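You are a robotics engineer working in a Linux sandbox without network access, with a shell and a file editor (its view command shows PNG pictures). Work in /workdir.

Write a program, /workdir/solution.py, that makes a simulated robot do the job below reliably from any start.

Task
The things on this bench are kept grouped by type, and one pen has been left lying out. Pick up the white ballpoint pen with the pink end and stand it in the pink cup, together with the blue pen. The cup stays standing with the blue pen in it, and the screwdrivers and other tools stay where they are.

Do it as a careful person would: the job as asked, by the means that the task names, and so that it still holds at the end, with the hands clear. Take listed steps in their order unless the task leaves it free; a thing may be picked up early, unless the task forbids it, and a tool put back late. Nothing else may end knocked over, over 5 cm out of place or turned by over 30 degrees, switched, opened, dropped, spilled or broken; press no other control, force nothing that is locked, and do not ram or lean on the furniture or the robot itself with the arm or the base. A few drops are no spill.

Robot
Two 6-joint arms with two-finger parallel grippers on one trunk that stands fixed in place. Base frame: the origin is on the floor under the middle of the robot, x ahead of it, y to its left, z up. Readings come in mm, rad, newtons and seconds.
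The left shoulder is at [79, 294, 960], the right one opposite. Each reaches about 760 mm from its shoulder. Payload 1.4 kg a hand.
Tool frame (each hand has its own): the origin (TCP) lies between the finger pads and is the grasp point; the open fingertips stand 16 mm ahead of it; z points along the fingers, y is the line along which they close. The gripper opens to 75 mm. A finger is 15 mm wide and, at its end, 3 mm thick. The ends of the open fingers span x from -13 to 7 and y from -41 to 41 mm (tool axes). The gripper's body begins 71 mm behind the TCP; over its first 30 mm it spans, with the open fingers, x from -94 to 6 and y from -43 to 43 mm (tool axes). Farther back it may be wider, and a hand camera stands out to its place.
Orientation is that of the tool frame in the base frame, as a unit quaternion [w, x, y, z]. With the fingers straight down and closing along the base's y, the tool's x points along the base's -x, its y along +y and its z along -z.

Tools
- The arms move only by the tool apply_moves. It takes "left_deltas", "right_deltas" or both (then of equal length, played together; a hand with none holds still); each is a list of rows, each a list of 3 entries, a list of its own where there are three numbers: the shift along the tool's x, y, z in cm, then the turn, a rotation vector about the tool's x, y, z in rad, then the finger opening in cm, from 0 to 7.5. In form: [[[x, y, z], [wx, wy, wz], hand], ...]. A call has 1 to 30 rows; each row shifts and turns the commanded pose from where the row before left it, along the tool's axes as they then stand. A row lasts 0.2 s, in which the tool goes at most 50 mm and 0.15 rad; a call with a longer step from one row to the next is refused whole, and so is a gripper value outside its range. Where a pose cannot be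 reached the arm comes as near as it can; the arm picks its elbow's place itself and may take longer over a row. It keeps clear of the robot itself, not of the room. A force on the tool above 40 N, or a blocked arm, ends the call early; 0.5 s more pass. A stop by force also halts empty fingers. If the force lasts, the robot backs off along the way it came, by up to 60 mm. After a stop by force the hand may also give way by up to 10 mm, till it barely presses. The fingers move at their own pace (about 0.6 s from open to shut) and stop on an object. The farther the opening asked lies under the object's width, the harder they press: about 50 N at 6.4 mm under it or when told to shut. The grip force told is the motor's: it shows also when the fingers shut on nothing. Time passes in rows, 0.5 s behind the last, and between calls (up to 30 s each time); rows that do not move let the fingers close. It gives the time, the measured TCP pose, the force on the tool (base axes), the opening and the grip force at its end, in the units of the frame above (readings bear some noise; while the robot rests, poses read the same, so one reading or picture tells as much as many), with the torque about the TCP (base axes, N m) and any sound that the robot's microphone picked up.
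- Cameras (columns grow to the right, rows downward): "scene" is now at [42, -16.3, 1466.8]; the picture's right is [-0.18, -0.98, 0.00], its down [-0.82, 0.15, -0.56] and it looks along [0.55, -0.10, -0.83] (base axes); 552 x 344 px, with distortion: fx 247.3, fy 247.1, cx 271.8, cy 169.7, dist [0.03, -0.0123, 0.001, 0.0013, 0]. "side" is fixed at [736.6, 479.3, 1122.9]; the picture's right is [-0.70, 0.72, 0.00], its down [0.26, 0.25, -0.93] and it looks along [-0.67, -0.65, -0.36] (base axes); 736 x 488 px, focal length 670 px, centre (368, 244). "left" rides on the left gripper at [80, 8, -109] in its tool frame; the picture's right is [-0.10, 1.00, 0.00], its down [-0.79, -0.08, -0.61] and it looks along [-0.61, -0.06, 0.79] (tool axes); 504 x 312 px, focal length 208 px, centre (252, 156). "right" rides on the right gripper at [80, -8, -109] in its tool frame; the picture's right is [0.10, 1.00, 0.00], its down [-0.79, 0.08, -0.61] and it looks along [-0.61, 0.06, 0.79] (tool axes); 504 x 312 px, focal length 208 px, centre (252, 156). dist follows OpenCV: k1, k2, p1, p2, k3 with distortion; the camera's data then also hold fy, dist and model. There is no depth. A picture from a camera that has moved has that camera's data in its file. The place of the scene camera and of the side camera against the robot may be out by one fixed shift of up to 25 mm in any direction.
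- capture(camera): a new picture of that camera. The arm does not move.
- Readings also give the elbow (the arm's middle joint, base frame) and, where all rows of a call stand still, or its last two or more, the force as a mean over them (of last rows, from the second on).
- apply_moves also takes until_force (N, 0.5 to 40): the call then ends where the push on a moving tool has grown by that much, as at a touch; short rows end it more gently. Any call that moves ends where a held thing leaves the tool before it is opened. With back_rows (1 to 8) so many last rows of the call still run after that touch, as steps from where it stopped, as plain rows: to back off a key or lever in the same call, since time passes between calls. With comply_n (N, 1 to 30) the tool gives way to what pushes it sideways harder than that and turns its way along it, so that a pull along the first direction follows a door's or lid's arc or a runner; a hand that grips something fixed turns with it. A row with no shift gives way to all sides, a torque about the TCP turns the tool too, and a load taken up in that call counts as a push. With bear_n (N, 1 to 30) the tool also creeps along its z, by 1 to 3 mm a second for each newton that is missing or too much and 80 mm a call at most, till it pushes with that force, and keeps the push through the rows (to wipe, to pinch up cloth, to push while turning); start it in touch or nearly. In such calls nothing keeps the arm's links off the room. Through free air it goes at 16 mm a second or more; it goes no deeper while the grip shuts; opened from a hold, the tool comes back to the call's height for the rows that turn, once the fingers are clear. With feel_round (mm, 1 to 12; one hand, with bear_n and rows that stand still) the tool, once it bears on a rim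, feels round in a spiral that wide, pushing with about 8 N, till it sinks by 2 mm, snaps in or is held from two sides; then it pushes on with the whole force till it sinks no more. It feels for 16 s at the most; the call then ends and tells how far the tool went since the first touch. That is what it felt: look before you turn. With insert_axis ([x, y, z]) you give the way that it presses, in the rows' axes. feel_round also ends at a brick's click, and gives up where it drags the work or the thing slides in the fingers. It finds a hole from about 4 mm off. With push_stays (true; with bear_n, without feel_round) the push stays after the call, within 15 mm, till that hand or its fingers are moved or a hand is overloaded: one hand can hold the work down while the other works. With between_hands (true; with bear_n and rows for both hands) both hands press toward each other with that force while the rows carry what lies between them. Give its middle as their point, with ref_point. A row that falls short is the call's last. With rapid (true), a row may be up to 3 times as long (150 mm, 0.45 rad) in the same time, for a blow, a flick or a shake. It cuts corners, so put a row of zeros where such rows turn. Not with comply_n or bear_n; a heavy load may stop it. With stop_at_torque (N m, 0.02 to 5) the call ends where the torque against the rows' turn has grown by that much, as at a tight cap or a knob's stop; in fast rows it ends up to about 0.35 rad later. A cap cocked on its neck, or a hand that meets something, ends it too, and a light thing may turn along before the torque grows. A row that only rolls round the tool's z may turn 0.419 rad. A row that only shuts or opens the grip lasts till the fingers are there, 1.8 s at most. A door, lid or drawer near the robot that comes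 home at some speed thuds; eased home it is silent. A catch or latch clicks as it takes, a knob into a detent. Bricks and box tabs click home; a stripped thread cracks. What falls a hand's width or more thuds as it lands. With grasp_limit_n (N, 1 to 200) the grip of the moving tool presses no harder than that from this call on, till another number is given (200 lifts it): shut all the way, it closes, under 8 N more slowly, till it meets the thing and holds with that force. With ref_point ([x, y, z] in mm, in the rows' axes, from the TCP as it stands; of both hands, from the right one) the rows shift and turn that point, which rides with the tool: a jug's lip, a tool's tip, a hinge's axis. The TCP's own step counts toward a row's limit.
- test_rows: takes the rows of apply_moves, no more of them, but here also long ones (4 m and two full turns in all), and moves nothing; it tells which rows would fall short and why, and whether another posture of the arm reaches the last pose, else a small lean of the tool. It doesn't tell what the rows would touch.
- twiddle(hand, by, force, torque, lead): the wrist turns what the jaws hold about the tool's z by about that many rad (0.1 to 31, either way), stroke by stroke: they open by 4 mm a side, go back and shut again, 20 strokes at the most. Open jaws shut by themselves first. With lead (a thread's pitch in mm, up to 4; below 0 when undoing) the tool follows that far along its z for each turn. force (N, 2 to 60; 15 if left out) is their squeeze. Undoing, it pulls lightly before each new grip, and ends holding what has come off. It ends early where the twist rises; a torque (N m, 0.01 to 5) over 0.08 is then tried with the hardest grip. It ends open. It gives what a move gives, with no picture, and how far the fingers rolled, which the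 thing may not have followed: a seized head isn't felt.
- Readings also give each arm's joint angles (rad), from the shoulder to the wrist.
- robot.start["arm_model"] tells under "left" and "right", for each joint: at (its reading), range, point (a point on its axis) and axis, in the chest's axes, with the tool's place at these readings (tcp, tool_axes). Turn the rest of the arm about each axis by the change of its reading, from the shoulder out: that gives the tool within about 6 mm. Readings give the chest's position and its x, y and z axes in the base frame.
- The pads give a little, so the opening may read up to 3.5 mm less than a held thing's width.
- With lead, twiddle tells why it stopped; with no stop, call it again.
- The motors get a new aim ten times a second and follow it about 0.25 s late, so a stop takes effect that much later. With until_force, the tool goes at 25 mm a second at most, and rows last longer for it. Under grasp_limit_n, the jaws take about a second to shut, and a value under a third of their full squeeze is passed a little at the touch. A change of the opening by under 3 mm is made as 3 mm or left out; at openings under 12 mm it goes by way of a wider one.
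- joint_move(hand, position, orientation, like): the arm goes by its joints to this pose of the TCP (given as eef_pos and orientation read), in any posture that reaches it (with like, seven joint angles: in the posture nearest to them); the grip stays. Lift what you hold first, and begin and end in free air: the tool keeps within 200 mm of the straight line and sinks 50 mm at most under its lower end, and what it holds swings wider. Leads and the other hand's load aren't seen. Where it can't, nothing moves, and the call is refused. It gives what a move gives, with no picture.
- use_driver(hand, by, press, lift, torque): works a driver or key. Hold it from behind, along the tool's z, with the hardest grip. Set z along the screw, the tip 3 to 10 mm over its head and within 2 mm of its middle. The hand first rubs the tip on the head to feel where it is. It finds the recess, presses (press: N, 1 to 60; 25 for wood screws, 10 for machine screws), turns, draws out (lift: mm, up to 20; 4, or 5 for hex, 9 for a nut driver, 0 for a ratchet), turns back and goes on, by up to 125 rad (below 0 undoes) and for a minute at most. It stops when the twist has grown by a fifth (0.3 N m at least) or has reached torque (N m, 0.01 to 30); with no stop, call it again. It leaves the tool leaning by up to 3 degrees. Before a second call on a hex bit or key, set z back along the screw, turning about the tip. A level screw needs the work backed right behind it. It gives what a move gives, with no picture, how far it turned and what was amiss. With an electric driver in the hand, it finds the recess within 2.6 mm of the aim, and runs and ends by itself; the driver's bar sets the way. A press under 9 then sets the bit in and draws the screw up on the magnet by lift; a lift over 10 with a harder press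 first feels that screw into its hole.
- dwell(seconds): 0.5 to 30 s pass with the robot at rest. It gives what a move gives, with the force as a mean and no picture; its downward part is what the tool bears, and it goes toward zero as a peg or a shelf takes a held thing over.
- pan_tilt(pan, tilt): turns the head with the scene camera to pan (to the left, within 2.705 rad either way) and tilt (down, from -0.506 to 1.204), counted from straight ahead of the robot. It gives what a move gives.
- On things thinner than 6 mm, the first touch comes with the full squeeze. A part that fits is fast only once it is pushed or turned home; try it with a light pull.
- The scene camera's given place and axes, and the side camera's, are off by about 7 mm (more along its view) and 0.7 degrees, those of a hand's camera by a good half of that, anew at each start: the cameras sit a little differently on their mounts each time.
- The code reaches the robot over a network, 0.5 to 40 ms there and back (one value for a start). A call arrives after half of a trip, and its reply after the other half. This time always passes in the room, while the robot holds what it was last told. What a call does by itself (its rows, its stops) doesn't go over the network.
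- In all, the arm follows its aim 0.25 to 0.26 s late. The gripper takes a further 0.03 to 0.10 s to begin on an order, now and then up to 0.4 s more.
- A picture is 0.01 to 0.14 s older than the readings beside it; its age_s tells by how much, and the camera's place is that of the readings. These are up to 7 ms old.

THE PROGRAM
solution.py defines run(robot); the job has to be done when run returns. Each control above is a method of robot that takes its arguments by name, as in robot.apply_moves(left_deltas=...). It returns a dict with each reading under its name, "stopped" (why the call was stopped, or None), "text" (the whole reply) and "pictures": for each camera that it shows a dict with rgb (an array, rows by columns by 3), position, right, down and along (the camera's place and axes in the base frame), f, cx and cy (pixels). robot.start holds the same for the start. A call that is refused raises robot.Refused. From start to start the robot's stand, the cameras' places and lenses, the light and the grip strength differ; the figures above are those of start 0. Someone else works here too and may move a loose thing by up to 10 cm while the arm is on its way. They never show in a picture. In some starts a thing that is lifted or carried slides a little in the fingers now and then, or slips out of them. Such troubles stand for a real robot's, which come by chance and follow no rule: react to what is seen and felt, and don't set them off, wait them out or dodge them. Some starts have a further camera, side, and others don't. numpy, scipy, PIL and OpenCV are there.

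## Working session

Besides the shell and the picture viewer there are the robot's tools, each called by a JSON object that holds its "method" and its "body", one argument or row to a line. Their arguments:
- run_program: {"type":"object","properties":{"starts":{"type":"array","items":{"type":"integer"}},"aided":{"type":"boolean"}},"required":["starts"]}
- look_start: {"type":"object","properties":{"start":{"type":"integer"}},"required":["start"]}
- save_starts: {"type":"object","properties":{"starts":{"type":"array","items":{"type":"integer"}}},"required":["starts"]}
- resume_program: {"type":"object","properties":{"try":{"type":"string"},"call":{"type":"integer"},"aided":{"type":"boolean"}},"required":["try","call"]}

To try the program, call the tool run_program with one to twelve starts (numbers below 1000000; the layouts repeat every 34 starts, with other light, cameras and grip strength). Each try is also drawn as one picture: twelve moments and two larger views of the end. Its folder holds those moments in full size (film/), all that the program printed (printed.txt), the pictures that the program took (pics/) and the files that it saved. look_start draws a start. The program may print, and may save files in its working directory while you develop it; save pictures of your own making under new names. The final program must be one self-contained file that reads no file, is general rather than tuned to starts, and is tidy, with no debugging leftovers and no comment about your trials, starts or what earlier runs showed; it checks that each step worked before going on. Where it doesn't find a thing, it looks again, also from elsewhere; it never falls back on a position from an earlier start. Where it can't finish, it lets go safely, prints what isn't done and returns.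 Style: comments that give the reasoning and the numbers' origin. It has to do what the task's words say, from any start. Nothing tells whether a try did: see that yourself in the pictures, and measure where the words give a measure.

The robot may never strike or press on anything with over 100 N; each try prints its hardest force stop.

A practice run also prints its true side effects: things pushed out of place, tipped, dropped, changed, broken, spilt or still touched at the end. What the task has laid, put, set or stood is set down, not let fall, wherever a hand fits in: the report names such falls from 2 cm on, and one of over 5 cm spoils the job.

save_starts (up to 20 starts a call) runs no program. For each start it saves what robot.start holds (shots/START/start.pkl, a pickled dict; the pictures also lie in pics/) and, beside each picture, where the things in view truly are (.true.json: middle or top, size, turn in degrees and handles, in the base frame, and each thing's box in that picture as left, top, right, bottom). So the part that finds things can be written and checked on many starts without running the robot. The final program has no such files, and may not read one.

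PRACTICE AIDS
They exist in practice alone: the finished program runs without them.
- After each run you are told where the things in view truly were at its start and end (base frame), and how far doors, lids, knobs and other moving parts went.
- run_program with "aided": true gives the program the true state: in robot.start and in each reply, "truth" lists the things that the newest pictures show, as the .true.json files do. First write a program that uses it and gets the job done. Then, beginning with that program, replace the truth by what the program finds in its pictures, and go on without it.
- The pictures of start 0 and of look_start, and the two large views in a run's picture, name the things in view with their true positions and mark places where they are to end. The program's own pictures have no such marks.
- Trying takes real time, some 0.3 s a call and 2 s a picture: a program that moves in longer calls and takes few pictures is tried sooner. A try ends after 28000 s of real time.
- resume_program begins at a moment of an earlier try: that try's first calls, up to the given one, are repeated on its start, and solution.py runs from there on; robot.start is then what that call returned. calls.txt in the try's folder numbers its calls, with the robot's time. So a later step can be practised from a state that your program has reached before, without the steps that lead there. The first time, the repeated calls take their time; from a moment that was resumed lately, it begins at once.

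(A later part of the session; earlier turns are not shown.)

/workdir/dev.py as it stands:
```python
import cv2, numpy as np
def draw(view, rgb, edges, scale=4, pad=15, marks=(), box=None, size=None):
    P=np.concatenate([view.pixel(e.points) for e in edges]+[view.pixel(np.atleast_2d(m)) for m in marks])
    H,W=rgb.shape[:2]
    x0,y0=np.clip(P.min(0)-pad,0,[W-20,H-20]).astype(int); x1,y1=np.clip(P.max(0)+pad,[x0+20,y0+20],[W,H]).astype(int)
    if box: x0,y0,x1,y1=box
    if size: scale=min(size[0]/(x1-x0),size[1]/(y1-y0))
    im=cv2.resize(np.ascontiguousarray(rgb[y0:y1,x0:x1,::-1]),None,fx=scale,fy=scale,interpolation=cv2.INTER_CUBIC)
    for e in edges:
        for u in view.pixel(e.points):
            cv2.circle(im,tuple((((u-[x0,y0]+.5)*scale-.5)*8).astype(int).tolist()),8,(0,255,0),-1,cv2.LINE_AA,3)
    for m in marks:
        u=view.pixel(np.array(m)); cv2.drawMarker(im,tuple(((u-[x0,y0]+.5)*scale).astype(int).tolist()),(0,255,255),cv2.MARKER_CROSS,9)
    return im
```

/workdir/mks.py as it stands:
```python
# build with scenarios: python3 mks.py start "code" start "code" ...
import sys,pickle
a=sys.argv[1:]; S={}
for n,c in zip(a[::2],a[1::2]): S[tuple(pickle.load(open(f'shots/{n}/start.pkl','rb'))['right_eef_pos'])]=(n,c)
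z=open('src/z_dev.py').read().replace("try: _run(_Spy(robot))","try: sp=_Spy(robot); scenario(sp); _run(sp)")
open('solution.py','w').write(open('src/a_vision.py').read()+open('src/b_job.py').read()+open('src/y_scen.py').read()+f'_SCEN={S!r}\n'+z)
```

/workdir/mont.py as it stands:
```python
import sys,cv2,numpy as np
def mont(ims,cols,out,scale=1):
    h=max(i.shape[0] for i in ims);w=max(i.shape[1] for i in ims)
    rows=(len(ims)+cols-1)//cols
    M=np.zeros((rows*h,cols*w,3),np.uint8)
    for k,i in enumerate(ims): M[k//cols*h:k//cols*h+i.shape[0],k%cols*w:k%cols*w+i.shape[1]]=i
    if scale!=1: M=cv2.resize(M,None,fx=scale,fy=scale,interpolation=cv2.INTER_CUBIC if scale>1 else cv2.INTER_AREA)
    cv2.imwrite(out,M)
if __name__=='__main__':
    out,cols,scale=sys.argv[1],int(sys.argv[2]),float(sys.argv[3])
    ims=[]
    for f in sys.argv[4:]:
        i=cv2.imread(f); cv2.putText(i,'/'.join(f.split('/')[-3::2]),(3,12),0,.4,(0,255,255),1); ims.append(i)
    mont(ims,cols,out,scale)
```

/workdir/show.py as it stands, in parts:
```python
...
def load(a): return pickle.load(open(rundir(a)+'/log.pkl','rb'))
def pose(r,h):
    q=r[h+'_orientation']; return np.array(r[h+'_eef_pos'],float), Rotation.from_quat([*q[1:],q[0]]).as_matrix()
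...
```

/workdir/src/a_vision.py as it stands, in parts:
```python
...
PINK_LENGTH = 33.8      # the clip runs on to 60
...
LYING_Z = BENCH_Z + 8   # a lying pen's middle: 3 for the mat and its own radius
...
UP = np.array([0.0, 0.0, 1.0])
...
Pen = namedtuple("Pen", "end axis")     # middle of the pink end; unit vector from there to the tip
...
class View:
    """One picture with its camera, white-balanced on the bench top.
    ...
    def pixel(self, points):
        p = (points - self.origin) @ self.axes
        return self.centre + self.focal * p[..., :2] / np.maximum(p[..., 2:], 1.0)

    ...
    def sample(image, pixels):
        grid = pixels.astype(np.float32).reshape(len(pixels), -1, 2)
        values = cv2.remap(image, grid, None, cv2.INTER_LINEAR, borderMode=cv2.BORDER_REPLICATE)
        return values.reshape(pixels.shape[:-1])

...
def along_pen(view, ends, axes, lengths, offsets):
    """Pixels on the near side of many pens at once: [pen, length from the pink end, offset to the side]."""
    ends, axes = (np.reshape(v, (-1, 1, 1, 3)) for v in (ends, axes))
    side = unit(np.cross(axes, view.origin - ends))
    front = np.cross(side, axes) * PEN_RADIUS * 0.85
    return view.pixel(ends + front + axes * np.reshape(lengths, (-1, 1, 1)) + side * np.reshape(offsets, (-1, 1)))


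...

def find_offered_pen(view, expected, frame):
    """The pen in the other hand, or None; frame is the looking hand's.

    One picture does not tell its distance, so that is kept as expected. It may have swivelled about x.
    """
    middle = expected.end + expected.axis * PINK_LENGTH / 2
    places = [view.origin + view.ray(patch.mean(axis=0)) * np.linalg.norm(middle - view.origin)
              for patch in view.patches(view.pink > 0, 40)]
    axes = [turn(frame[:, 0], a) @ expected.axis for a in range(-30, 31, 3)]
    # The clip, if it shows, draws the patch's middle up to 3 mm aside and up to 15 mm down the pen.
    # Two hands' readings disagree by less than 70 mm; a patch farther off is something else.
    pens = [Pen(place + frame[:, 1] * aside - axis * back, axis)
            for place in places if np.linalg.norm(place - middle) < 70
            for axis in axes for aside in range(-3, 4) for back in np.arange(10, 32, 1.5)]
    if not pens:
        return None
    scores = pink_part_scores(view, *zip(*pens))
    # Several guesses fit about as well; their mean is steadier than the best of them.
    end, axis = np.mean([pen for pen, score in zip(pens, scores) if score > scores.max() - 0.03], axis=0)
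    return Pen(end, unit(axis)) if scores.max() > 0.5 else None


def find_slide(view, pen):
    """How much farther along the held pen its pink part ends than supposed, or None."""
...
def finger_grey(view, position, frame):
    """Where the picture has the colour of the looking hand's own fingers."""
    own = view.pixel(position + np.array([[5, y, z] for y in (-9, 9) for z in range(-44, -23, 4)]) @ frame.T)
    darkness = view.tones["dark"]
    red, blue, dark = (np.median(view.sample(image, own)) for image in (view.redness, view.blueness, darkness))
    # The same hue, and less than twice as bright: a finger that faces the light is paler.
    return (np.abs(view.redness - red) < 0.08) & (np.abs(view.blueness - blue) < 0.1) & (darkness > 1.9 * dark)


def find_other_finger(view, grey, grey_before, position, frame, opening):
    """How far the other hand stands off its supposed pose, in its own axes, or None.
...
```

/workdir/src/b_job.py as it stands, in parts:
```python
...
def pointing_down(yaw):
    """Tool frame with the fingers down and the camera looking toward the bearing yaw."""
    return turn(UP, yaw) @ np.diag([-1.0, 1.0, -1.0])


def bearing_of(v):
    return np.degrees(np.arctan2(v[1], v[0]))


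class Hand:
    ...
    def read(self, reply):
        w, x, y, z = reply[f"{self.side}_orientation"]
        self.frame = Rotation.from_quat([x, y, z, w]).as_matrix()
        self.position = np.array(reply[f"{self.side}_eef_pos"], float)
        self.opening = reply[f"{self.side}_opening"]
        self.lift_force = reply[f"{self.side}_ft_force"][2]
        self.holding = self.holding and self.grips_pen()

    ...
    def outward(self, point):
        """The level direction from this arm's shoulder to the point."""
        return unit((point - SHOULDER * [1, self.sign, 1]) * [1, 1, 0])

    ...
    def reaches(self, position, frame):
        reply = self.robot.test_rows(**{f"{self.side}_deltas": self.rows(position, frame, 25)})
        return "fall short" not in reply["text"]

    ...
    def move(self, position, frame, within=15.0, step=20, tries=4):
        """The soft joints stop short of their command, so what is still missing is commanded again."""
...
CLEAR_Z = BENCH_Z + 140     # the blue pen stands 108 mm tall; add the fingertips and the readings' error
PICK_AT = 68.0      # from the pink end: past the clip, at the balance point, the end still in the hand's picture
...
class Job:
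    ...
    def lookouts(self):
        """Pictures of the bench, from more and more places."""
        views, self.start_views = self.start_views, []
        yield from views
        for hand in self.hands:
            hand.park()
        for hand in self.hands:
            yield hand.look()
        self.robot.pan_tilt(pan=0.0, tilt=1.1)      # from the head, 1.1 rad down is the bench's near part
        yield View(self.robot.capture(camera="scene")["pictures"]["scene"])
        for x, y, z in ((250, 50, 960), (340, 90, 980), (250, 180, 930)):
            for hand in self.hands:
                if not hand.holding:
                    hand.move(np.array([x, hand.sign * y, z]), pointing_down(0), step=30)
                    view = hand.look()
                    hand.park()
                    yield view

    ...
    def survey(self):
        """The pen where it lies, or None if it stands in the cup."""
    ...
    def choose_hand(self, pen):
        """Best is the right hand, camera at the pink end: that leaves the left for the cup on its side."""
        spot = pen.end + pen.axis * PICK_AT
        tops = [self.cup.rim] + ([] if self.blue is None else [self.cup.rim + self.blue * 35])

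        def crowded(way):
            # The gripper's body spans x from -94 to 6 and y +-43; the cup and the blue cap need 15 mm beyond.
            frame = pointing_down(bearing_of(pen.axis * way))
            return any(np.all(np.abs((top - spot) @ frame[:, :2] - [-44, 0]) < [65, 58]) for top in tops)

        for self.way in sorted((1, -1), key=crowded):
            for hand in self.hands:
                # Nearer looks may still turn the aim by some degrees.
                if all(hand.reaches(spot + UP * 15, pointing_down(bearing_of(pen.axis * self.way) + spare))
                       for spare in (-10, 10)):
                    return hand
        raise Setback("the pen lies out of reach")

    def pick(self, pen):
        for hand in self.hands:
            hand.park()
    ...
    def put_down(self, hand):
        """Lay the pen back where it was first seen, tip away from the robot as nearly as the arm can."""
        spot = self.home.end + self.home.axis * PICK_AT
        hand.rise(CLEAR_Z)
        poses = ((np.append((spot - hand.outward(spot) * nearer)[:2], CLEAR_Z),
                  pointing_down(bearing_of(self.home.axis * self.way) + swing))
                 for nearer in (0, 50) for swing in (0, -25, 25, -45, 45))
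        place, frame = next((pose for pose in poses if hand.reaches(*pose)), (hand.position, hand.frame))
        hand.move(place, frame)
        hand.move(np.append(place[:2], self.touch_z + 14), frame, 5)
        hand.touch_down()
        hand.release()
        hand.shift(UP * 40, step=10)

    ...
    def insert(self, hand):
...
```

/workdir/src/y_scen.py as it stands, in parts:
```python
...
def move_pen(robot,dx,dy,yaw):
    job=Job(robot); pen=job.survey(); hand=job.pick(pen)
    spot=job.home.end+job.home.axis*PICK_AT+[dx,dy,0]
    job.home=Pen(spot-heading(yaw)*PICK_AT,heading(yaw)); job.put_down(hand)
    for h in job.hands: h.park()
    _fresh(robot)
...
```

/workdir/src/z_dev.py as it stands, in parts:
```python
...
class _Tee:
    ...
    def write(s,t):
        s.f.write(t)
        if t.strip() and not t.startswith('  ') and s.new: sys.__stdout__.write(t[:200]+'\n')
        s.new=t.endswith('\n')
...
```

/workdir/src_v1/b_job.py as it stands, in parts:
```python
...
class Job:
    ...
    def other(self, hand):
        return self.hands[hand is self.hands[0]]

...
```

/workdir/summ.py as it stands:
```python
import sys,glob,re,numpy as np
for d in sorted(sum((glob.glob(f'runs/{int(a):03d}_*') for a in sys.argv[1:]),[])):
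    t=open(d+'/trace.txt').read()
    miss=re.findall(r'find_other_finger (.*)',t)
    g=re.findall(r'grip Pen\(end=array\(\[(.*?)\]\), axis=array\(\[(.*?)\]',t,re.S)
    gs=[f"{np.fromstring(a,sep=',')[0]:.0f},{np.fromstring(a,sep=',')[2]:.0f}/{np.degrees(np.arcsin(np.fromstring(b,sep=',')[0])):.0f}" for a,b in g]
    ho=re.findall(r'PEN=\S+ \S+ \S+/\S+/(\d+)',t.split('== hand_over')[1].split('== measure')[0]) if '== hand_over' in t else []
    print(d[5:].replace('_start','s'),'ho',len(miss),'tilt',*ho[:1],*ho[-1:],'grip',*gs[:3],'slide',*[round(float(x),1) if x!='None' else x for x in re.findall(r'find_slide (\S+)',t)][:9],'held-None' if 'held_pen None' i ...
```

View /workdir/v/a.png

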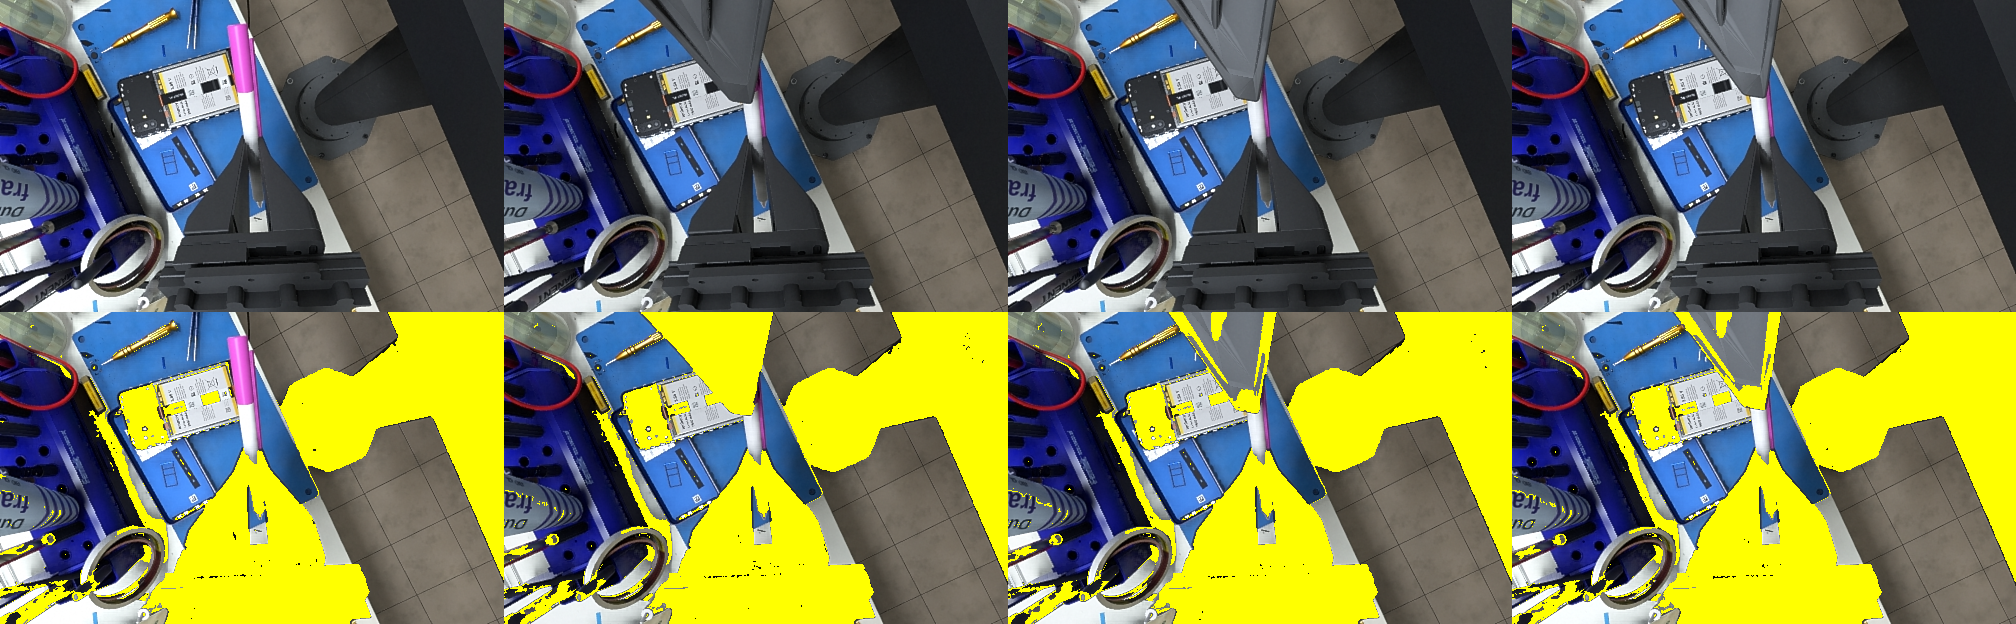

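```bash
cd /workdir; cat > t19.py <<'E'
import sys; sys.path.insert(0,'src')
from show import *
import a_vision as A, os
def grey(view,position,frame,k):
    own = view.pixel(position + np.array([[5, y, z] for y in (-9, 9) for z in range(-44, -23, 4)]) @ frame.T)
    darkness = view.tones["dark"]
    red, blue, dark = (np.median(view.sample(image, own)) for image in (view.redness, view.blueness, darkness))
    return (np.abs(view.redness - red) < 0.08) & (np.abs(view.blueness - blue) < 0.1) & (darkness > k * dark),dark
rows=[]
for d in sorted(glob.glob('runs/01[3-7]_*')):
    if not os.path.exists(d+'/log.pkl'): continue
    L=pickle.load(open(d+'/log.pkl','rb')); before={}
    for i,c in enumerate(L):
        names=[f[0] for f in c['finds']]
        if 'find_slide' in names and 'find_held_pen' not in names: before[c['cam']]=c
        if 'find_other_finger' in names:
            f=[f for f in c['finds'] if f[0]=='find_other_finger'][0]
            b=before[c['cam']]; vb=View(b['pic'],b['cast']); vb.origin=b['finds'][-1][2]
            v=View(c['pic'],c['cast']); v.origin=f[2]
            out=[]
            for k in (1.9,2.4,3.0,99):
                g,dk=grey(v,*pose(c['r'],c['cam']),k); gb,_=grey(vb,*pose(b['r'],c['cam']),k)
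                o=find_other_finger(v,g,gb,*f[3][2:]); out.append(None if o is None else (int(o[0]),int(o[2])))
            o=out[1]; ratio=0
            if o:
                p,R,op=f[3][2:]; y=np.sign((v.origin-p)@R[:,1])*(op/2+1.5)
                px=v.pixel(p+(np.array([[x,y,z] for x in(-6,-3,0) for z in(-4,0,4)])+[o[0],0,o[1]])@R.T)
                ratio=np.median(v.sample(v.tones['dark'],px))/dk
            rows.append(ratio)
            if len({(round(x[0]/3),round(x[1]/3)) if x else None for x in out})>1 and (None in out or np.ptp(out,axis=0).max()>2) or ratio>1.7: print(d[5:],i,f'{ratio:.2f}',out)
print(len(rows),np.percentile([r for r in rows if r],[0,10,50,90,100]).round(2))
E
python3 t19.py
```

```text
013_start17 7 1.33 [(-2, 1), (-3, 1), (-2, 1), (-1, -2)]
013_start17 9 1.32 [(1, -3), (1, -3), (1, -3), (1, -7)]
013_start18 9 1.38 [(4, -1), (4, -1), (4, -1), (5, -4)]
013_start19 15 1.27 [(0, 0), (0, 0), (0, 0), (1, -4)]
013_start20 7 1.32 [(3, 2), (3, 1), (4, 2), (4, -2)]
013_start21 9 1.43 [(3, -5), (3, -4), (3, -4), (3, -9)]
013_start22 7 1.32 [(6, -12), (6, -13), (6, -11), (6, -14)]
013_start23 7 1.48 [(1, 2), (1, 2), (1, 3), (2, -2)]
013_start24 9 1.25 [(-1, -2), (-1, -2), (-1, -3), (0, -5)]
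013_start25 9 1.55 [(2, -4), (2, -3), (2, -3), (3, -6)]
013_start5 7 1.26 [(-1, 1), (-1, 1), (-1, 1), (-1, -7)]
013_start5 9 1.50 [(3, -3), (3, -3), (3, -4), (4, -6)]
014_start27 13 1.36 [(-10, 20), (-10, 20), (-10, 20), (-10, 17)]
014_start27 15 1.19 [(-2, 6), (-2, 7), (-2, 7), (-4, 4)]
014_start29 14 1.48 [(3, -5), (3, -5), (3, -5), (3, -8)]
014_start30 13 1.57 [(4, -7), (4, -7), (4, -7), (4, -10)]
014_start31 9 1.77 [(7, -8), (7, -7), (7, -7), (7, -8)]
014_start31 11 1.52 [(2, -2), (2, -2), (2, -2), (3, -5)]
015_start100 7 1.37 [(-1, 7), (-1, 7), (-1, 7), (-1, -1)]
015_start101 9 1.23 [(0, -1), (0, -1), (0, -2), (1, -6)]
015_start102 7 1.22 [(-3, 0), (-2, 2), (-2, -2), (-1, -3)]
015_start103 7 1.33 [(1, -2), (1, -2), (1, -2), (1, -7)]
015_start105 9 1.38 [(3, -1), (3, -1), (3, -1), (4, -4)]
015_start106 9 1.22 [(4, -2), (4, -2), (3, -2), (5, -5)]
015_start107 7 1.18 [(-1, 3), (-1, 4), (-1, 4), (0, -4)]
015_start108 7 1.34 [(-5, 7), (-5, 7), (-5, 4), (-5, -6)]
015_start108 9 1.43 [(-1, -3), (1, -2), (1, -2), (1, -5)]
015_start109 9 1.55 [(5, -4), (5, -4), (5, -4), (5, -8)]
015_start110 7 1.48 [(-1, 6), (-1, 5), (-1, 5), (-1, -1)]
015_start111 7 1.39 [(-10, 12), (-10, 11), (-10, 14), (-10, 14)]
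015_start111 9 1.46 [(0, -4), (-1, -4), (-1, -4), (0, -7)]
016_start32 7 1.45 [(-1, 1), (0, 1), (0, 3), (1, -2)]
016_start33 7 1.42 [(-4, 7), (-3, 8), (-3, 5), (-3, 0)]
016_start33 9 1.07 [(1, -4), (1, -4), (1, -5), (1, -9)]
016_start34 9 1.37 [(2, -5), (2, -5), (2, -5), (2, -8)]
016_start35 7 1.44 [(3, -6), (3, -8), (1, -7), (3, -11)]
016_start36 11 1.13 [(3, 2), (3, 1), (3, 3), (5, -1)]
017_start1 18 1.41 [(-1, 2), (-1, 2), (-1, 1), (-1, -3)]
017_start3 14 1.54 [(-2, 4), (-2, 4), (-2, 4), (-2, -1)]
017_start3 16 2.11 [None, (-4, 6), (-4, 5), (-3, 3)]
017_start3 18 1.64 [(-5, 7), (-5, 6), (-5, 6), (-16, -2)]
017_start3 20 2.02 [None, (-4, 4), (-4, 4), (-3, 2)]
017_start3 22 1.66 [(-6, 9), (-6, 9), (-8, 8), (-19, -2)]
68 [1.07 1.22 1.37 1.56 2.11]
```

```bash
cd /workdir; cat > t20.py <<'E'
import sys; sys.path.insert(0,'src')
from show import *
import a_vision as A, os
old=A.pink_part_scores
def new(view, ends, axes, first=2):
    def pink(start, stop, offsets):
        return view.sample(view.pink, along_pen(view, ends, axes, np.linspace(start, stop, 12), offsets))
    return (pink(first, PINK_LENGTH, [-3, 0, 3]).mean(axis=(1,2)) - pink(first, PINK_LENGTH, [-8, 8]).mean(axis=(1,2)) / 2
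            - pink(PINK_LENGTH, 2 * PINK_LENGTH - first, [-2.5,2.5]).min(axis=2).mean(axis=1) / 2)
def new2(view, ends, axes, first=2):
    def pink(start, stop, offsets):
        return view.sample(view.pink, along_pen(view, ends, axes, np.linspace(start, stop, 12), offsets)).mean(axis=(1,2))
    return (pink(first, PINK_LENGTH, [-3, 0, 3]) - pink(first, PINK_LENGTH, [-8, 8]) / 2
            - pink(PINK_LENGTH, PINK_LENGTH+9, [-3,-1,1,3]) / 2)
J={0:[],1:[],2:[]}; ims=[]
for d in sorted(glob.glob('runs/01[3-7]_*')):
    if not os.path.exists(d+'/log.pkl'): continue
    L=pickle.load(open(d+'/log.pkl','rb')); seq=[]
    for i,c in enumerate(L):
        for f in c['finds']:
            if f[0]=='find_offered_pen':
                v=View(c['pic'],c['cast']); v.origin=f[2]; r=[]
                for fn in (old,new,new2):
                    A.pink_part_scores=fn; p=A.find_offered_pen(v,Pen(*f[3][0]),f[3][1])
                    r.append(np.degrees(np.arcsin(p.axis[2])) if p else np.nan)
                t=c['truth'].get('ballpoint pen'); 
                if t: seq.append((i,r,t['tilt']-90))
    if seq:
        e=np.array([np.array(r)-t for i,r,t in seq]); 
        for k in J: J[k]+=list(e[1:,k]-np.median(e[1:,k]))
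        if np.ptp(e[1:],axis=0).max()>6 or np.isnan(e).any(): print(d[5:],*[e[:,k].round().astype(int).tolist() for k in range(3)])
for k in J: print(k,np.nanstd(J[k]).round(2),np.nanmax(np.abs(J[k])).round(1))
E
python3 t20.py
```

```text
013_start19 [6, -4, 3, -8, 8] [2, 0, 1, -1, 2] [8, -9, 3, -9, 10]
013_start25 [5, -9, 7, -8] [1, -3, 1, -1] [9, -11, 10, -3]
013_start5 [6, -3, 6, -1] [1, -1, -1, -1] [8, -11, 8, 0]
014_start27 [1, 6, 0, 3] [1, 8, -1, 3] [1, 7, 0, 4]
014_start29 [7, -3, 7, -1] [1, -1, -1, -1] [7, -3, 3, -4]
014_start31 [4, -9, 7, -2, 7] [0, -1, 1, -2, 0] [5, -13, 9, -4, 8]
015_start106 [-6, 10, -1, 7] [0, 2, 5, 3] [-8, 7, -2, 10]
015_start111 [7, 2, 5, 7] [1, 0, 0, 1] [2, 1, 10, 7]
016_start33 [-7, 10, -7, 10] [-1, 3, 1, 4] [-10, 11, -9, 13]
016_start36 [-5, 10, 5, -4, -4] [0, 4, 5, 3, 2] [-7, 14, 0, -6, -3]
017_start3 [8, -2, 16, -2, 13, 1, 14, 2, 1, 2] [7, 6, 8, 7, 7, 6, 8, 1, 1, 1] [9, -4, 17, -2, 17, -2, 16, 2, 0, 3]
0 4.08 17.2
1 1.56 5.7
2 4.96 20.0
```

```bash
cd /workdir; python3 - <<'E'
p='src/a_vision.py'; s=open(p).read()
old=s[s.index("    def pink(start, stop, offsets):\n"):s.index("def find_offered_pen")]
new='''    def pink(start, stop, offsets):
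        return view.sample(view.pink, along_pen(view, ends, axes, np.linspace(start, stop, 12), offsets))

    on, beside = (pink(first, PINK_LENGTH, offsets).mean(axis=(1, 2)) for offsets in ([-3, 0, 3], [-8, 8]))
    # The clip runs on along the barrel. It is 4 mm wide, so only pink on both of two lines 5 mm apart counts.
    beyond = pink(PINK_LENGTH, 2 * PINK_LENGTH - first, [-2.5, 2.5]).min(axis=2).mean(axis=1)
    return on - (beside + beyond) / 2


'''
s=s.replace(old,new)
old='''    # The same hue, and less than twice as bright: a finger that faces the light is paler.
    return (np.abs(view.redness - red) < 0.08) & (np.abs(view.blueness - blue) < 0.1) & (darkness > 1.9 * dark)
'''
new='''    # The same hue. A finger that faces the light is up to twice as bright, white things over three times.
    return (np.abs(view.redness - red) < 0.08) & (np.abs(view.blueness - blue) < 0.1) & (darkness > 2.5 * dark)
'''
assert old in s; s=s.replace(old,new)
open(p,'w').write(s)

p='src/b_job.py'; s=open(p).read()
old='''            for hand in self.hands:
                # Nearer looks may still turn the aim by some degrees.
                if all(hand.reaches(spot + UP * 15, pointing_down(bearing_of(pen.axis * self.way) + spare))
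                       for spare in (-10, 10)):
                    return hand
'''
new='''            # Nearer looks may still turn the aim by some degrees.
            frames = [pointing_down(bearing_of(pen.axis * self.way) + spare) for spare in (-10, 10)]
            # Reach shrinks with height. A hand that only just gets there, low down, is the second choice.
            for height in (CLEAR_Z - LYING_Z, 15):
                for hand in self.hands:
                    if all(hand.reaches(spot + UP * height, frame) for frame in frames):
                        return hand
'''
assert old in s; s=s.replace(old,new)
old='''        place, frame = next((pose for pose in poses if hand.reaches(*pose)), (hand.position, hand.frame))
'''
new='''        spare = hand.outward(spot) * 20     # at the very end of its reach, the arm wanders off its aim
        place, frame = next(((place, frame) for place, frame in poses if hand.reaches(place + spare, frame)),
                            (hand.position, hand.frame))
'''
assert old in s; s=s.replace(old,new)
open(p,'w').write(s)
E
cat > t21.py <<'E'
import sys; sys.path.insert(0,'src')
from show import *
import a_vision as A, os
D=[]
for d in sorted(glob.glob('runs/01[67]_*')):
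    L=pickle.load(open(d+'/log.pkl','rb'))
    for i,c in enumerate(L):
        for f in c['finds']:
            if f[0]=='find_slide':
                v=View(c['pic'],c['cast']); v.origin=f[2]; s=find_slide(v,Pen(*f[3][0]))
                if (s is None)!=(f[1] is None): print(d,i,s,f[1])
                elif s is not None: D.append(s-f[1])
print(len(D),np.abs(D).max())
E
python3 t21.py
```

```text
68 0.6875878921500274
```

```bash
cd /workdir; python3 - <<'E'
p='src/y_scen.py'; s=open(p).read()
s=s.replace("""    job=Job(robot); pen=job.survey(); hand=job.pick(pen)
    spot=job.home.end+job.home.axis*PICK_AT+[dx,dy,0]
""","""    job=Job(robot); pen=job.survey(); hand=job.pick(pen)
    hand.other.move(np.array([270,hand.other.sign*380,1005.]),pointing_down(0),step=30)
    spot=hand.position+[dx,dy,0]
""")
open(p,'w').write(s)
E
python3 mks.py 0 "move_pen(robot,-5,45,90)" 4 "_LATE.append(('pick','move_pen(robot,40,80,0)'))" 5 "_LATE.append(('pick','move_pen(robot,30,70,-70)'))" 3 "_LATE.append(('pick','move_pen(robot,-10,65,0)'))"; python3 -c "import solution"
```

```text
(no output)
```

{"method": "run_program", "body": {
  "starts": [0,4,5,3],
  "aided": true
}}

```text
start 0: the program ran to its end; ended at 107 s after 106 calls; force stops 0; side effects: none; picture: runs/018_start0/film.png
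truly, at the start (base frame, mm): ballpoint pen middle [351.0, -7.0, 768.0], turned -90.0 degrees; cup top [410.0, 150.0, 764.0], turned -90.0 degrees; gel pen middle [404.0, 162.0, 815.0], turned -96.0 degrees; near clamp screw middle [336.0, 243.0, 772.0], turned to -0.0 degrees (shut -3240.0, open 3240.0); pen cup middle [410.0, 150.0, 790.0], turned -90.0 degrees; near holder jaw middle [384.0, 250.0, 776.0], slid to 0.0 (shut -18.0, open 18.0); board holder middle [418.0, 265.0, 770.0], turned -83.0 degrees; far holder jaw middle [453.0, 258.0, 776.0], slid to 0.0 (shut -18.0, open 18.0); speaker module middle [332.0, -76.0, 771.0], turned -99.0 degrees; dropper cap middle [498.0, 107.0, 809.0], turned -90.0 degrees; foam scrap middle [447.0, 98.0, 761.0], turned -90.0 degrees; far clamp screw middle [502.0, 265.0, 772.0], turned to 0.0 degrees (shut -3240.0, open 3240.0); glue remover bottle middle [498.0, 107.0, 779.0], turned -90.0 degrees; ribbon cable middle [389.0, -83.0, 774.0], turned -99.0 degrees; phone battery middle [394.0, -86.0, 773.0], turned -99.0 degrees; opened phone middle [401.0, -87.0, 772.0], turned -99.0 degrees
truly, at the end (base frame, mm): ballpoint pen middle [393.0, 158.0, 826.0], turned 134.0 degrees; cup top [410.0, 150.0, 764.0], turned -90.0 degrees; temperature down key middle [343.0, -323.0, 868.0], slid to -0.0 (shut 0.0, open 2.0); temperature up key middle [333.0, -345.0, 868.0], slid to -0.0 (shut 0.0, open 2.0); air flow dial middle [333.0, -332.0, 834.0], turned to 120.0 degrees (shut 0.0, open 240.0); warm preset key middle [320.0, -374.0, 868.0], slid to -0.0 (shut 0.0, open 2.0); gel pen middle [404.0, 163.0, 815.0], turned -94.0 degrees; near clamp screw middle [336.0, 243.0, 772.0], turned to -0.0 degrees (shut -3240.0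, open 3240.0); tweezers middle [344.0, -185.0, 768.0], turned -123.0 degrees; leg of the blue tweezers middle [336.0, -191.0, 768.0], turned to -0.0 degrees (shut 0.0, open 4.0); station power switch middle [318.0, -373.0, 829.0], turned to 12.0 degrees (shut -12.0, open 12.0); near holder jaw middle [384.0, 250.0, 776.0], slid to 0.0 (shut -18.0, open 18.0); pen cup middle [410.0, 150.0, 790.0], turned -90.0 degrees; glue wad middle [380.0, -245.0, 762.0], turned -93.0 degrees; speaker module middle [332.0, -75.0, 771.0], turned -99.0 degrees; tape scrap middle [369.0, 127.0, 760.0], turned -90.0 degrees
truly, parts that move: near clamp screw turns from -3240 (shut) to 3240 (open) degrees: -0 at the start, -0 to -0 on the way, -0 at the end; near holder jaw slides from -18 (shut) to 18 (open) mm: 0 at the start, 0 to 0 on the way, 0 at the end; far holder jaw slides from -18 (shut) to 18 (open) mm: 0 at the start, 0 to 0 on the way, 0 at the end; far clamp screw turns from -3240 (shut) to 3240 (open) degrees: 0 at the start, 0 to 0 on the way, 0 at the end; temperature down key slides from 0 (shut) to 2 (open) mm: -0 at the start, -0 to -0 on the way, -0 at the end; temperature up key slides from 0 (shut) to 2 (open) mm: -0 at the start, -0 to -0 on the way, -0 at the end; air flow dial turns from 0 (shut) to 240 (open) degrees: 120 at the start, 120 to 120 on the way, 120 at the end; warm preset key slides from 0 (shut) to 2 (open) mm: -0 at the start, -0 to -0 on the way, -0 at the end
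Scenario
Done: the white pen stands in the cup with the blue pen.

start 4: the program ran to its end; ended at 114 s after 116 calls; force stops 0; side effects: none; picture: runs/018_start4/film.png
truly, at the start (base frame, mm): ballpoint pen middle [351.0, -107.0, 768.0], turned -90.0 degrees; cup top [410.0, 50.0, 764.0], turned -90.0 degrees; gel pen middle [404.0, 62.0, 815.0], turned -96.0 degrees; ribbon cable middle [389.0, -183.0, 774.0], turned -99.0 degrees; speaker module middle [332.0, -176.0, 771.0], turned -99.0 degrees; phone battery middle [394.0, -186.0, 773.0], turned -99.0 degrees; near clamp screw middle [336.0, 143.0, 772.0], turned to -0.0 degrees (shut -3240.0, open 3240.0); opened phone middle [401.0, -187.0, 772.0], turned -99.0 degrees; near holder jaw middle [384.0, 150.0, 776.0], slid to 0.0 (shut -18.0, open 18.0); pen cup middle [410.0, 50.0, 790.0], turned -90.0 degrees; repair mat middle [401.0, -174.0, 761.0], turned -88.0 degrees; board cover middle [456.0, -196.0, 779.0], turned -99.0 degrees; leg of the blue tweezers middle [336.0, -292.0, 768.0], turned to -0.0 degrees (shut 0.0, open 4.0); precision screwdriver middle [426.0, -281.0, 768.0], turned -90.0 degrees; tweezers middle [344.0, -287.0, 768.0], turned -123.0 degrees; board holder middle [418.0, 165.0, 770.0], turned -83.0 degrees
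truly, at the end (base frame, mm): ballpoint pen middle [393.0, 59.0, 826.0], turned 43.0 degrees; cup top [410.0, 50.0, 764.0], turned -90.0 degrees; speaker module middle [332.0, -178.0, 771.0], turned -99.0 degrees; near clamp screw middle [336.0, 143.0, 772.0], turned to -0.0 degrees (shut -3240.0, open 3240.0); temperature down key middle [343.0, -423.0, 868.0], slid to -0.0 (shut 0.0, open 2.0); leg of the blue tweezers middle [336.0, -294.0, 768.0], turned to -0.0 degrees (shut 0.0, open 4.0); ribbon cable middle [389.0, -185.0, 774.0], turned -99.0 degrees; phone battery middle [394.0, -188.0, 773.0], turned -99.0 degrees; near holder jaw middle [384.0, 150.0, 776.0], slid to 0.0 (shut -18.0, open 18.0); tweezers middle [344.0, -289.0, 768.0], turned -123.0 degrees; opened phone middle [401.0, -189.0, 772.0], turned -99.0 degrees; gel pen middle [405.0, 63.0, 815.0], turned -95.0 degrees; temperature up key middle [333.0, -445.0, 868.0], slid to -0.0 (shut 0.0, open 2.0); repair mat middle [402.0, -176.0, 761.0], turned -88.0 degrees; air flow dial middle [333.0, -432.0, 834.0], turned to 120.0 degrees (shut 0.0, open 240.0); board holder middle [418.0, 165.0, 770.0], turned -83.0 degrees
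truly, parts that move: near clamp screw turns from -3240 (shut) to 3240 (open) degrees: -0 at the start, -0 to -0 on the way, -0 at the end; near holder jaw slides from -18 (shut) to 18 (open) mm: 0 at the start, 0 to 0 on the way, 0 at the end; leg of the blue tweezers turns from 0 (shut) to 4 (open) degrees: -0 at the start, -0 to -0 on the way, -0 at the end; far holder jaw slides from -18 (shut) to 18 (open) mm: 0 at the start, 0 to 0 on the way, 0 at the end; temperature down key slides from 0 (shut) to 2 (open) mm: -0 at the start, -0 to -0 on the way, -0 at the end; air flow dial turns from 0 (shut) to 240 (open) degrees: 120 at the start, 120 to 120 on the way, 120 at the end; temperature up key slides from 0 (shut) to 2 (open) mm: -0 at the start, -0 to -0 on the way, -0 at the end; far clamp screw turns from -3240 (shut) to 3240 (open) degrees: 0 at the start, 0 to 0 on the way, 0 at the end
Scenario
Setback: the pen is not where it was.
Done: the white pen stands in the cup with the blue pen.

start 5: the program ran to its end; ended at 122 s after 126 calls; force stops 0; side effects: none; picture: runs/018_start5/film.png
truly, at the start (base frame, mm): ballpoint pen middle [301.0, -57.0, 768.0], turned -90.0 degrees; cup top [360.0, 100.0, 764.0], turned -90.0 degrees; gel pen middle [354.0, 113.0, 815.0], turned -96.0 degrees; near holder jaw middle [334.0, 200.0, 776.0], slid to 0.0 (shut -18.0, open 18.0); near clamp screw middle [286.0, 193.0, 772.0], turned to -0.0 degrees (shut -3240.0, open 3240.0); far holder jaw middle [403.0, 208.0, 776.0], slid to 0.0 (shut -18.0, open 18.0); board holder middle [367.0, 215.0, 770.0], turned -83.0 degrees; pen cup middle [360.0, 100.0, 790.0], turned -90.0 degrees; ribbon cable middle [339.0, -133.0,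 774.0], turned -99.0 degrees; phone battery middle [344.0, -136.0, 773.0], turned -99.0 degrees; speaker module middle [282.0, -126.0, 771.0], turned -99.0 degrees; far clamp screw middle [452.0, 215.0, 772.0], turned to 0.0 degrees (shut -3240.0, open 3240.0); opened phone middle [351.0, -137.0, 772.0], turned -99.0 degrees; glue tube middle [503.0, -105.0, 867.0], turned -90.0 degrees; repair mat middle [351.0, -124.0, 761.0], turned -88.0 degrees; board cover middle [406.0, -146.0, 779.0], turned -99.0 degrees
truly, at the end (base frame, mm): ballpoint pen middle [345.0, 85.0, 826.0], turned 75.0 degrees; cup top [359.0, 99.0, 764.0], turned -93.0 degrees; temperature down key middle [293.0, -373.0, 868.0], slid to -0.0 (shut 0.0, open 2.0); gel pen middle [355.0, 112.0, 815.0], turned -106.0 degrees; near clamp screw middle [286.0, 193.0, 772.0], turned to -0.0 degrees (shut -3240.0, open 3240.0); temperature up key middle [283.0, -394.0, 868.0], slid to -0.0 (shut 0.0, open 2.0); near holder jaw middle [334.0, 200.0, 776.0], slid to 0.0 (shut -18.0, open 18.0); leg of the blue tweezers middle [286.0, -242.0, 768.0], turned to -0.0 degrees (shut 0.0, open 4.0); tweezers middle [294.0, -237.0, 768.0], turned -123.0 degrees; air flow dial middle [284.0, -382.0, 834.0], turned to 120.0 degrees (shut 0.0, open 240.0); speaker module middle [282.0, -126.0, 771.0], turned -99.0 degrees; ribbon cable middle [339.0, -133.0, 774.0], turned -99.0 degrees; phone battery middle [344.0, -136.0, 773.0], turned -99.0 degrees; board holder middle [367.0, 215.0, 770.0], turned -83.0 degrees; pen cup middle [359.0, 99.0, 790.0], turned -93.0 degrees; opened phone middle [351.0, -137.0, 772.0], turned -99.0 degrees
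truly, parts that move: near holder jaw slides from -18 (shut) to 18 (open) mm: 0 at the start, 0 to 0 on the way, 0 at the end; near clamp screw turns from -3240 (shut) to 3240 (open) degrees: -0 at the start, -0 to -0 on the way, -0 at the end; far holder jaw slides from -18 (shut) to 18 (open) mm: 0 at the start, 0 to 0 on the way, 0 at the end; far clamp screw turns from -3240 (shut) to 3240 (open) degrees: 0 at the start, 0 to 0 on the way, 0 at the end; temperature down key slides from 0 (shut) to 2 (open) mm: -0 at the start, -0 to -0 on the way, -0 at the end; temperature up key slides from 0 (shut) to 2 (open) mm: -0 at the start, -0 to -0 on the way, -0 at the end; leg of the blue tweezers turns from 0 (shut) to 4 (open) degrees: -0 at the start, -0 to -0 on the way, -0 at the end; air flow dial turns from 0 (shut) to 240 (open) degrees: 120 at the start, 120 to 120 on the way, 120 at the end
Scenario
Setback: the pen is not where it was.
Done: the white pen stands in the cup with the blue pen.

start 3: the program ran to its end; ended at 132 s after 137 calls; force stops 0; side effects: none; picture: runs/018_start3/film.png
truly, at the start (base frame, mm): ballpoint pen middle [351.0, -7.0, 768.0], turned -90.0 degrees; cup top [410.0, 150.0, 764.0], turned -90.0 degrees; gel pen middle [404.0, 162.0, 815.0], turned -96.0 degrees; speaker module middle [332.0, -76.0, 771.0], turned -99.0 degrees; pen cup middle [410.0, 150.0, 790.0], turned -90.0 degrees; ribbon cable middle [389.0, -83.0, 774.0], turned -99.0 degrees; phone battery middle [394.0, -86.0, 773.0], turned -99.0 degrees; near clamp screw middle [336.0, 243.0, 772.0], turned to -0.0 degrees (shut -3240.0, open 3240.0); near holder jaw middle [384.0, 250.0, 776.0], slid to 0.0 (shut -18.0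, open 18.0); opened phone middle [401.0, -87.0, 772.0], turned -99.0 degrees; repair mat middle [401.0, -74.0, 761.0], turned -88.0 degrees; leg of the blue tweezers middle [336.0, -192.0, 768.0], turned to -0.0 degrees (shut 0.0, open 4.0); tweezers middle [344.0, -187.0, 768.0], turned -123.0 degrees; board holder middle [418.0, 265.0, 770.0], turned -83.0 degrees; board cover middle [456.0, -96.0, 779.0], turned -99.0 degrees; far holder jaw middle [453.0, 258.0, 776.0], slid to 0.0 (shut -18.0, open 18.0)
truly, at the end (base frame, mm): ballpoint pen middle [396.0, 136.0, 827.0], turned 29.0 degrees; cup top [410.0, 150.0, 764.0], turned -90.0 degrees; temperature down key middle [343.0, -323.0, 868.0], slid to -0.0 (shut 0.0, open 2.0); temperature up key middle [333.0, -345.0, 868.0], slid to -0.0 (shut 0.0, open 2.0); warm preset key middle [320.0, -374.0, 868.0], slid to -0.0 (shut 0.0, open 2.0); air flow dial middle [333.0, -332.0, 834.0], turned to 120.0 degrees (shut 0.0, open 240.0); gel pen middle [405.0, 162.0, 814.0], turned -101.0 degrees; station power switch middle [318.0, -373.0, 829.0], turned to 12.0 degrees (shut -12.0, open 12.0); near clamp screw middle [336.0, 243.0, 772.0], turned to -0.0 degrees (shut -3240.0, open 3240.0); tweezers middle [344.0, -187.0, 768.0], turned -123.0 degrees; leg of the blue tweezers middle [336.0, -192.0, 768.0], turned to -0.0 degrees (shut 0.0, open 4.0); near holder jaw middle [384.0, 250.0, 776.0], slid to 0.0 (shut -18.0, open 18.0); pen cup middle [410.0, 150.0, 790.0], turned -90.0 degrees; glue wad middle [381.0, -244.0, 763.0], turned -92.0 degrees; hot air station middle [388.0, -401.0, 843.0], turned -114.0 degrees; hot air handpiece middle [330.0, -438.0, 854.0], turned -108.0 degrees
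truly, parts that move: near clamp screw turns from -3240 (shut) to 3240 (open) degrees: -0 at the start, -0 to -0 on the way, -0 at the end; near holder jaw slides from -18 (shut) to 18 (open) mm: 0 at the start, 0 to 0 on the way, 0 at the end; leg of the blue tweezers turns from 0 (shut) to 4 (open) degrees: -0 at the start, -0 to -0 on the way, -0 at the end; far holder jaw slides from -18 (shut) to 18 (open) mm: 0 at the start, 0 to 0 on the way, 0 at the end; temperature down key slides from 0 (shut) to 2 (open) mm: -0 at the start, -0 to -0 on the way, -0 at the end; temperature up key slides from 0 (shut) to 2 (open) mm: -0 at the start, -0 to -0 on the way, -0 at the end; air flow dial turns from 0 (shut) to 240 (open) degrees: 120 at the start, 120 to 120 on the way, 120 at the end; station power switch turns from -12 (shut) to 12 (open) degrees: 12 at the start, 12 to 12 on the way, 12 at the end
Scenario
Setback: the pen is not where it was.
Done: the white pen stands in the cup with the blue pen.
```

```bash
cd /workdir; python3 summ.py 18; for s in 0 4 5 3; do echo "--- $s"; sed -n '/PRELUDE OVER/,$p' runs/018_start$s/trace.txt | grep -E '==|Setback|None|out of reach|LATE|heard' | sed 's/ CUP=.*//; s/hand out of reach, approached as far as the arm can/OOR/' | cut -c1-140 | tr '\n' '|' | sed 's/  */ /g'; echo; done
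```

```text
018s0 ho 2 tilt 47 47 grip -7,-14/17 -6,-14/15 slide 5.0 0.7 -0.1 -0.1 -0.1 -0.1 -0.1  OOR lastz 835.0 6
018s3 ho 3 tilt 58 58 grip -7,-13/17 -5,-12/15 slide -5.4 1.5 -0.2 -0.2 -0.2 -0.2 -0.2 -0.2   lastz 833.0 19
018s4 ho 1 tilt 59 59 grip -8,-12/17 -9,-9/20 slide -4.3 1.8 1.5 1.4 1.4 1.5 1.5   lastz 837.0 8
018s5 ho 2 tilt 56 56 grip -7,-10/17 -8,-8/19 slide -4.0 2.0 0.2 0.2 0.2 0.2 0.2   lastz 840.0 8
--- 0
 == survey| > find_standing_pen None| == pick| #64 t64.9 r n7 [346.0, 54.2, 826.8] F[1.3, 1.6, -1.6] op9.0 right OOR: row 3 (row 3: the arm would meet the other arm; short by 13.0 mm a| == hand_over| == measure_grip| == insert| == survey|
--- 4
 == survey| > find_standing_pen None| == pick| == survey| > find_standing_pen None| == pick| == put_down| LATE MOVE OVER|Setback: the pen is not where it was.| == recover| == survey| > find_standing_pen None| == pick| == hand_over| == measure_grip| == insert| == survey|
--- 5
 == survey| > find_standing_pen None| == pick| == survey| > find_standing_pen None| == pick| == put_down| LATE MOVE OVER|Setback: the pen is not where it was.| == recover| == survey| > find_standing_pen None| == pick| == hand_over| > find_cup None| == measure_grip| == insert| == survey|
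--- 3
 == survey| > find_standing_pen None| == pick| == survey| > find_standing_pen None| == pick| == put_down| LATE MOVE OVER|Setback: the pen is not where it was.| == recover| == survey| > find_standing_pen None| == pick| == hand_over| > find_cup None| == measure_grip| == insert| == survey|
```

View /workdir/runs/018_start3/film.png

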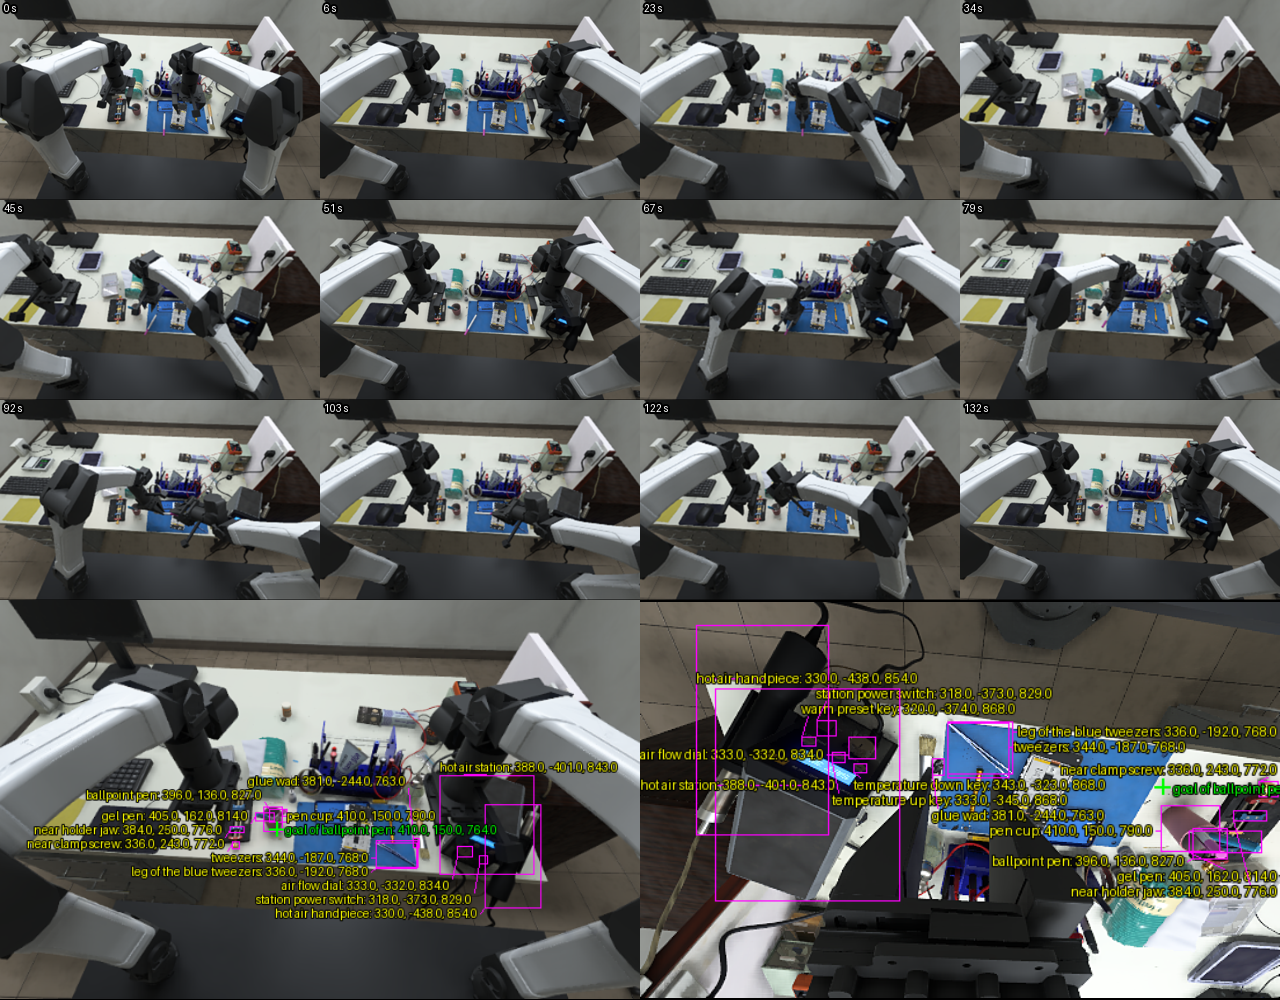

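```bash
cd /workdir; python3 mks.py 2 "
def _no(s,h): raise Setback('forced')
Job.insert=_no" 6 "
def _no(*a): return None
globals()['find_offered_pen']=_no"; python3 -c "import solution"
```

```text
(no output)
```

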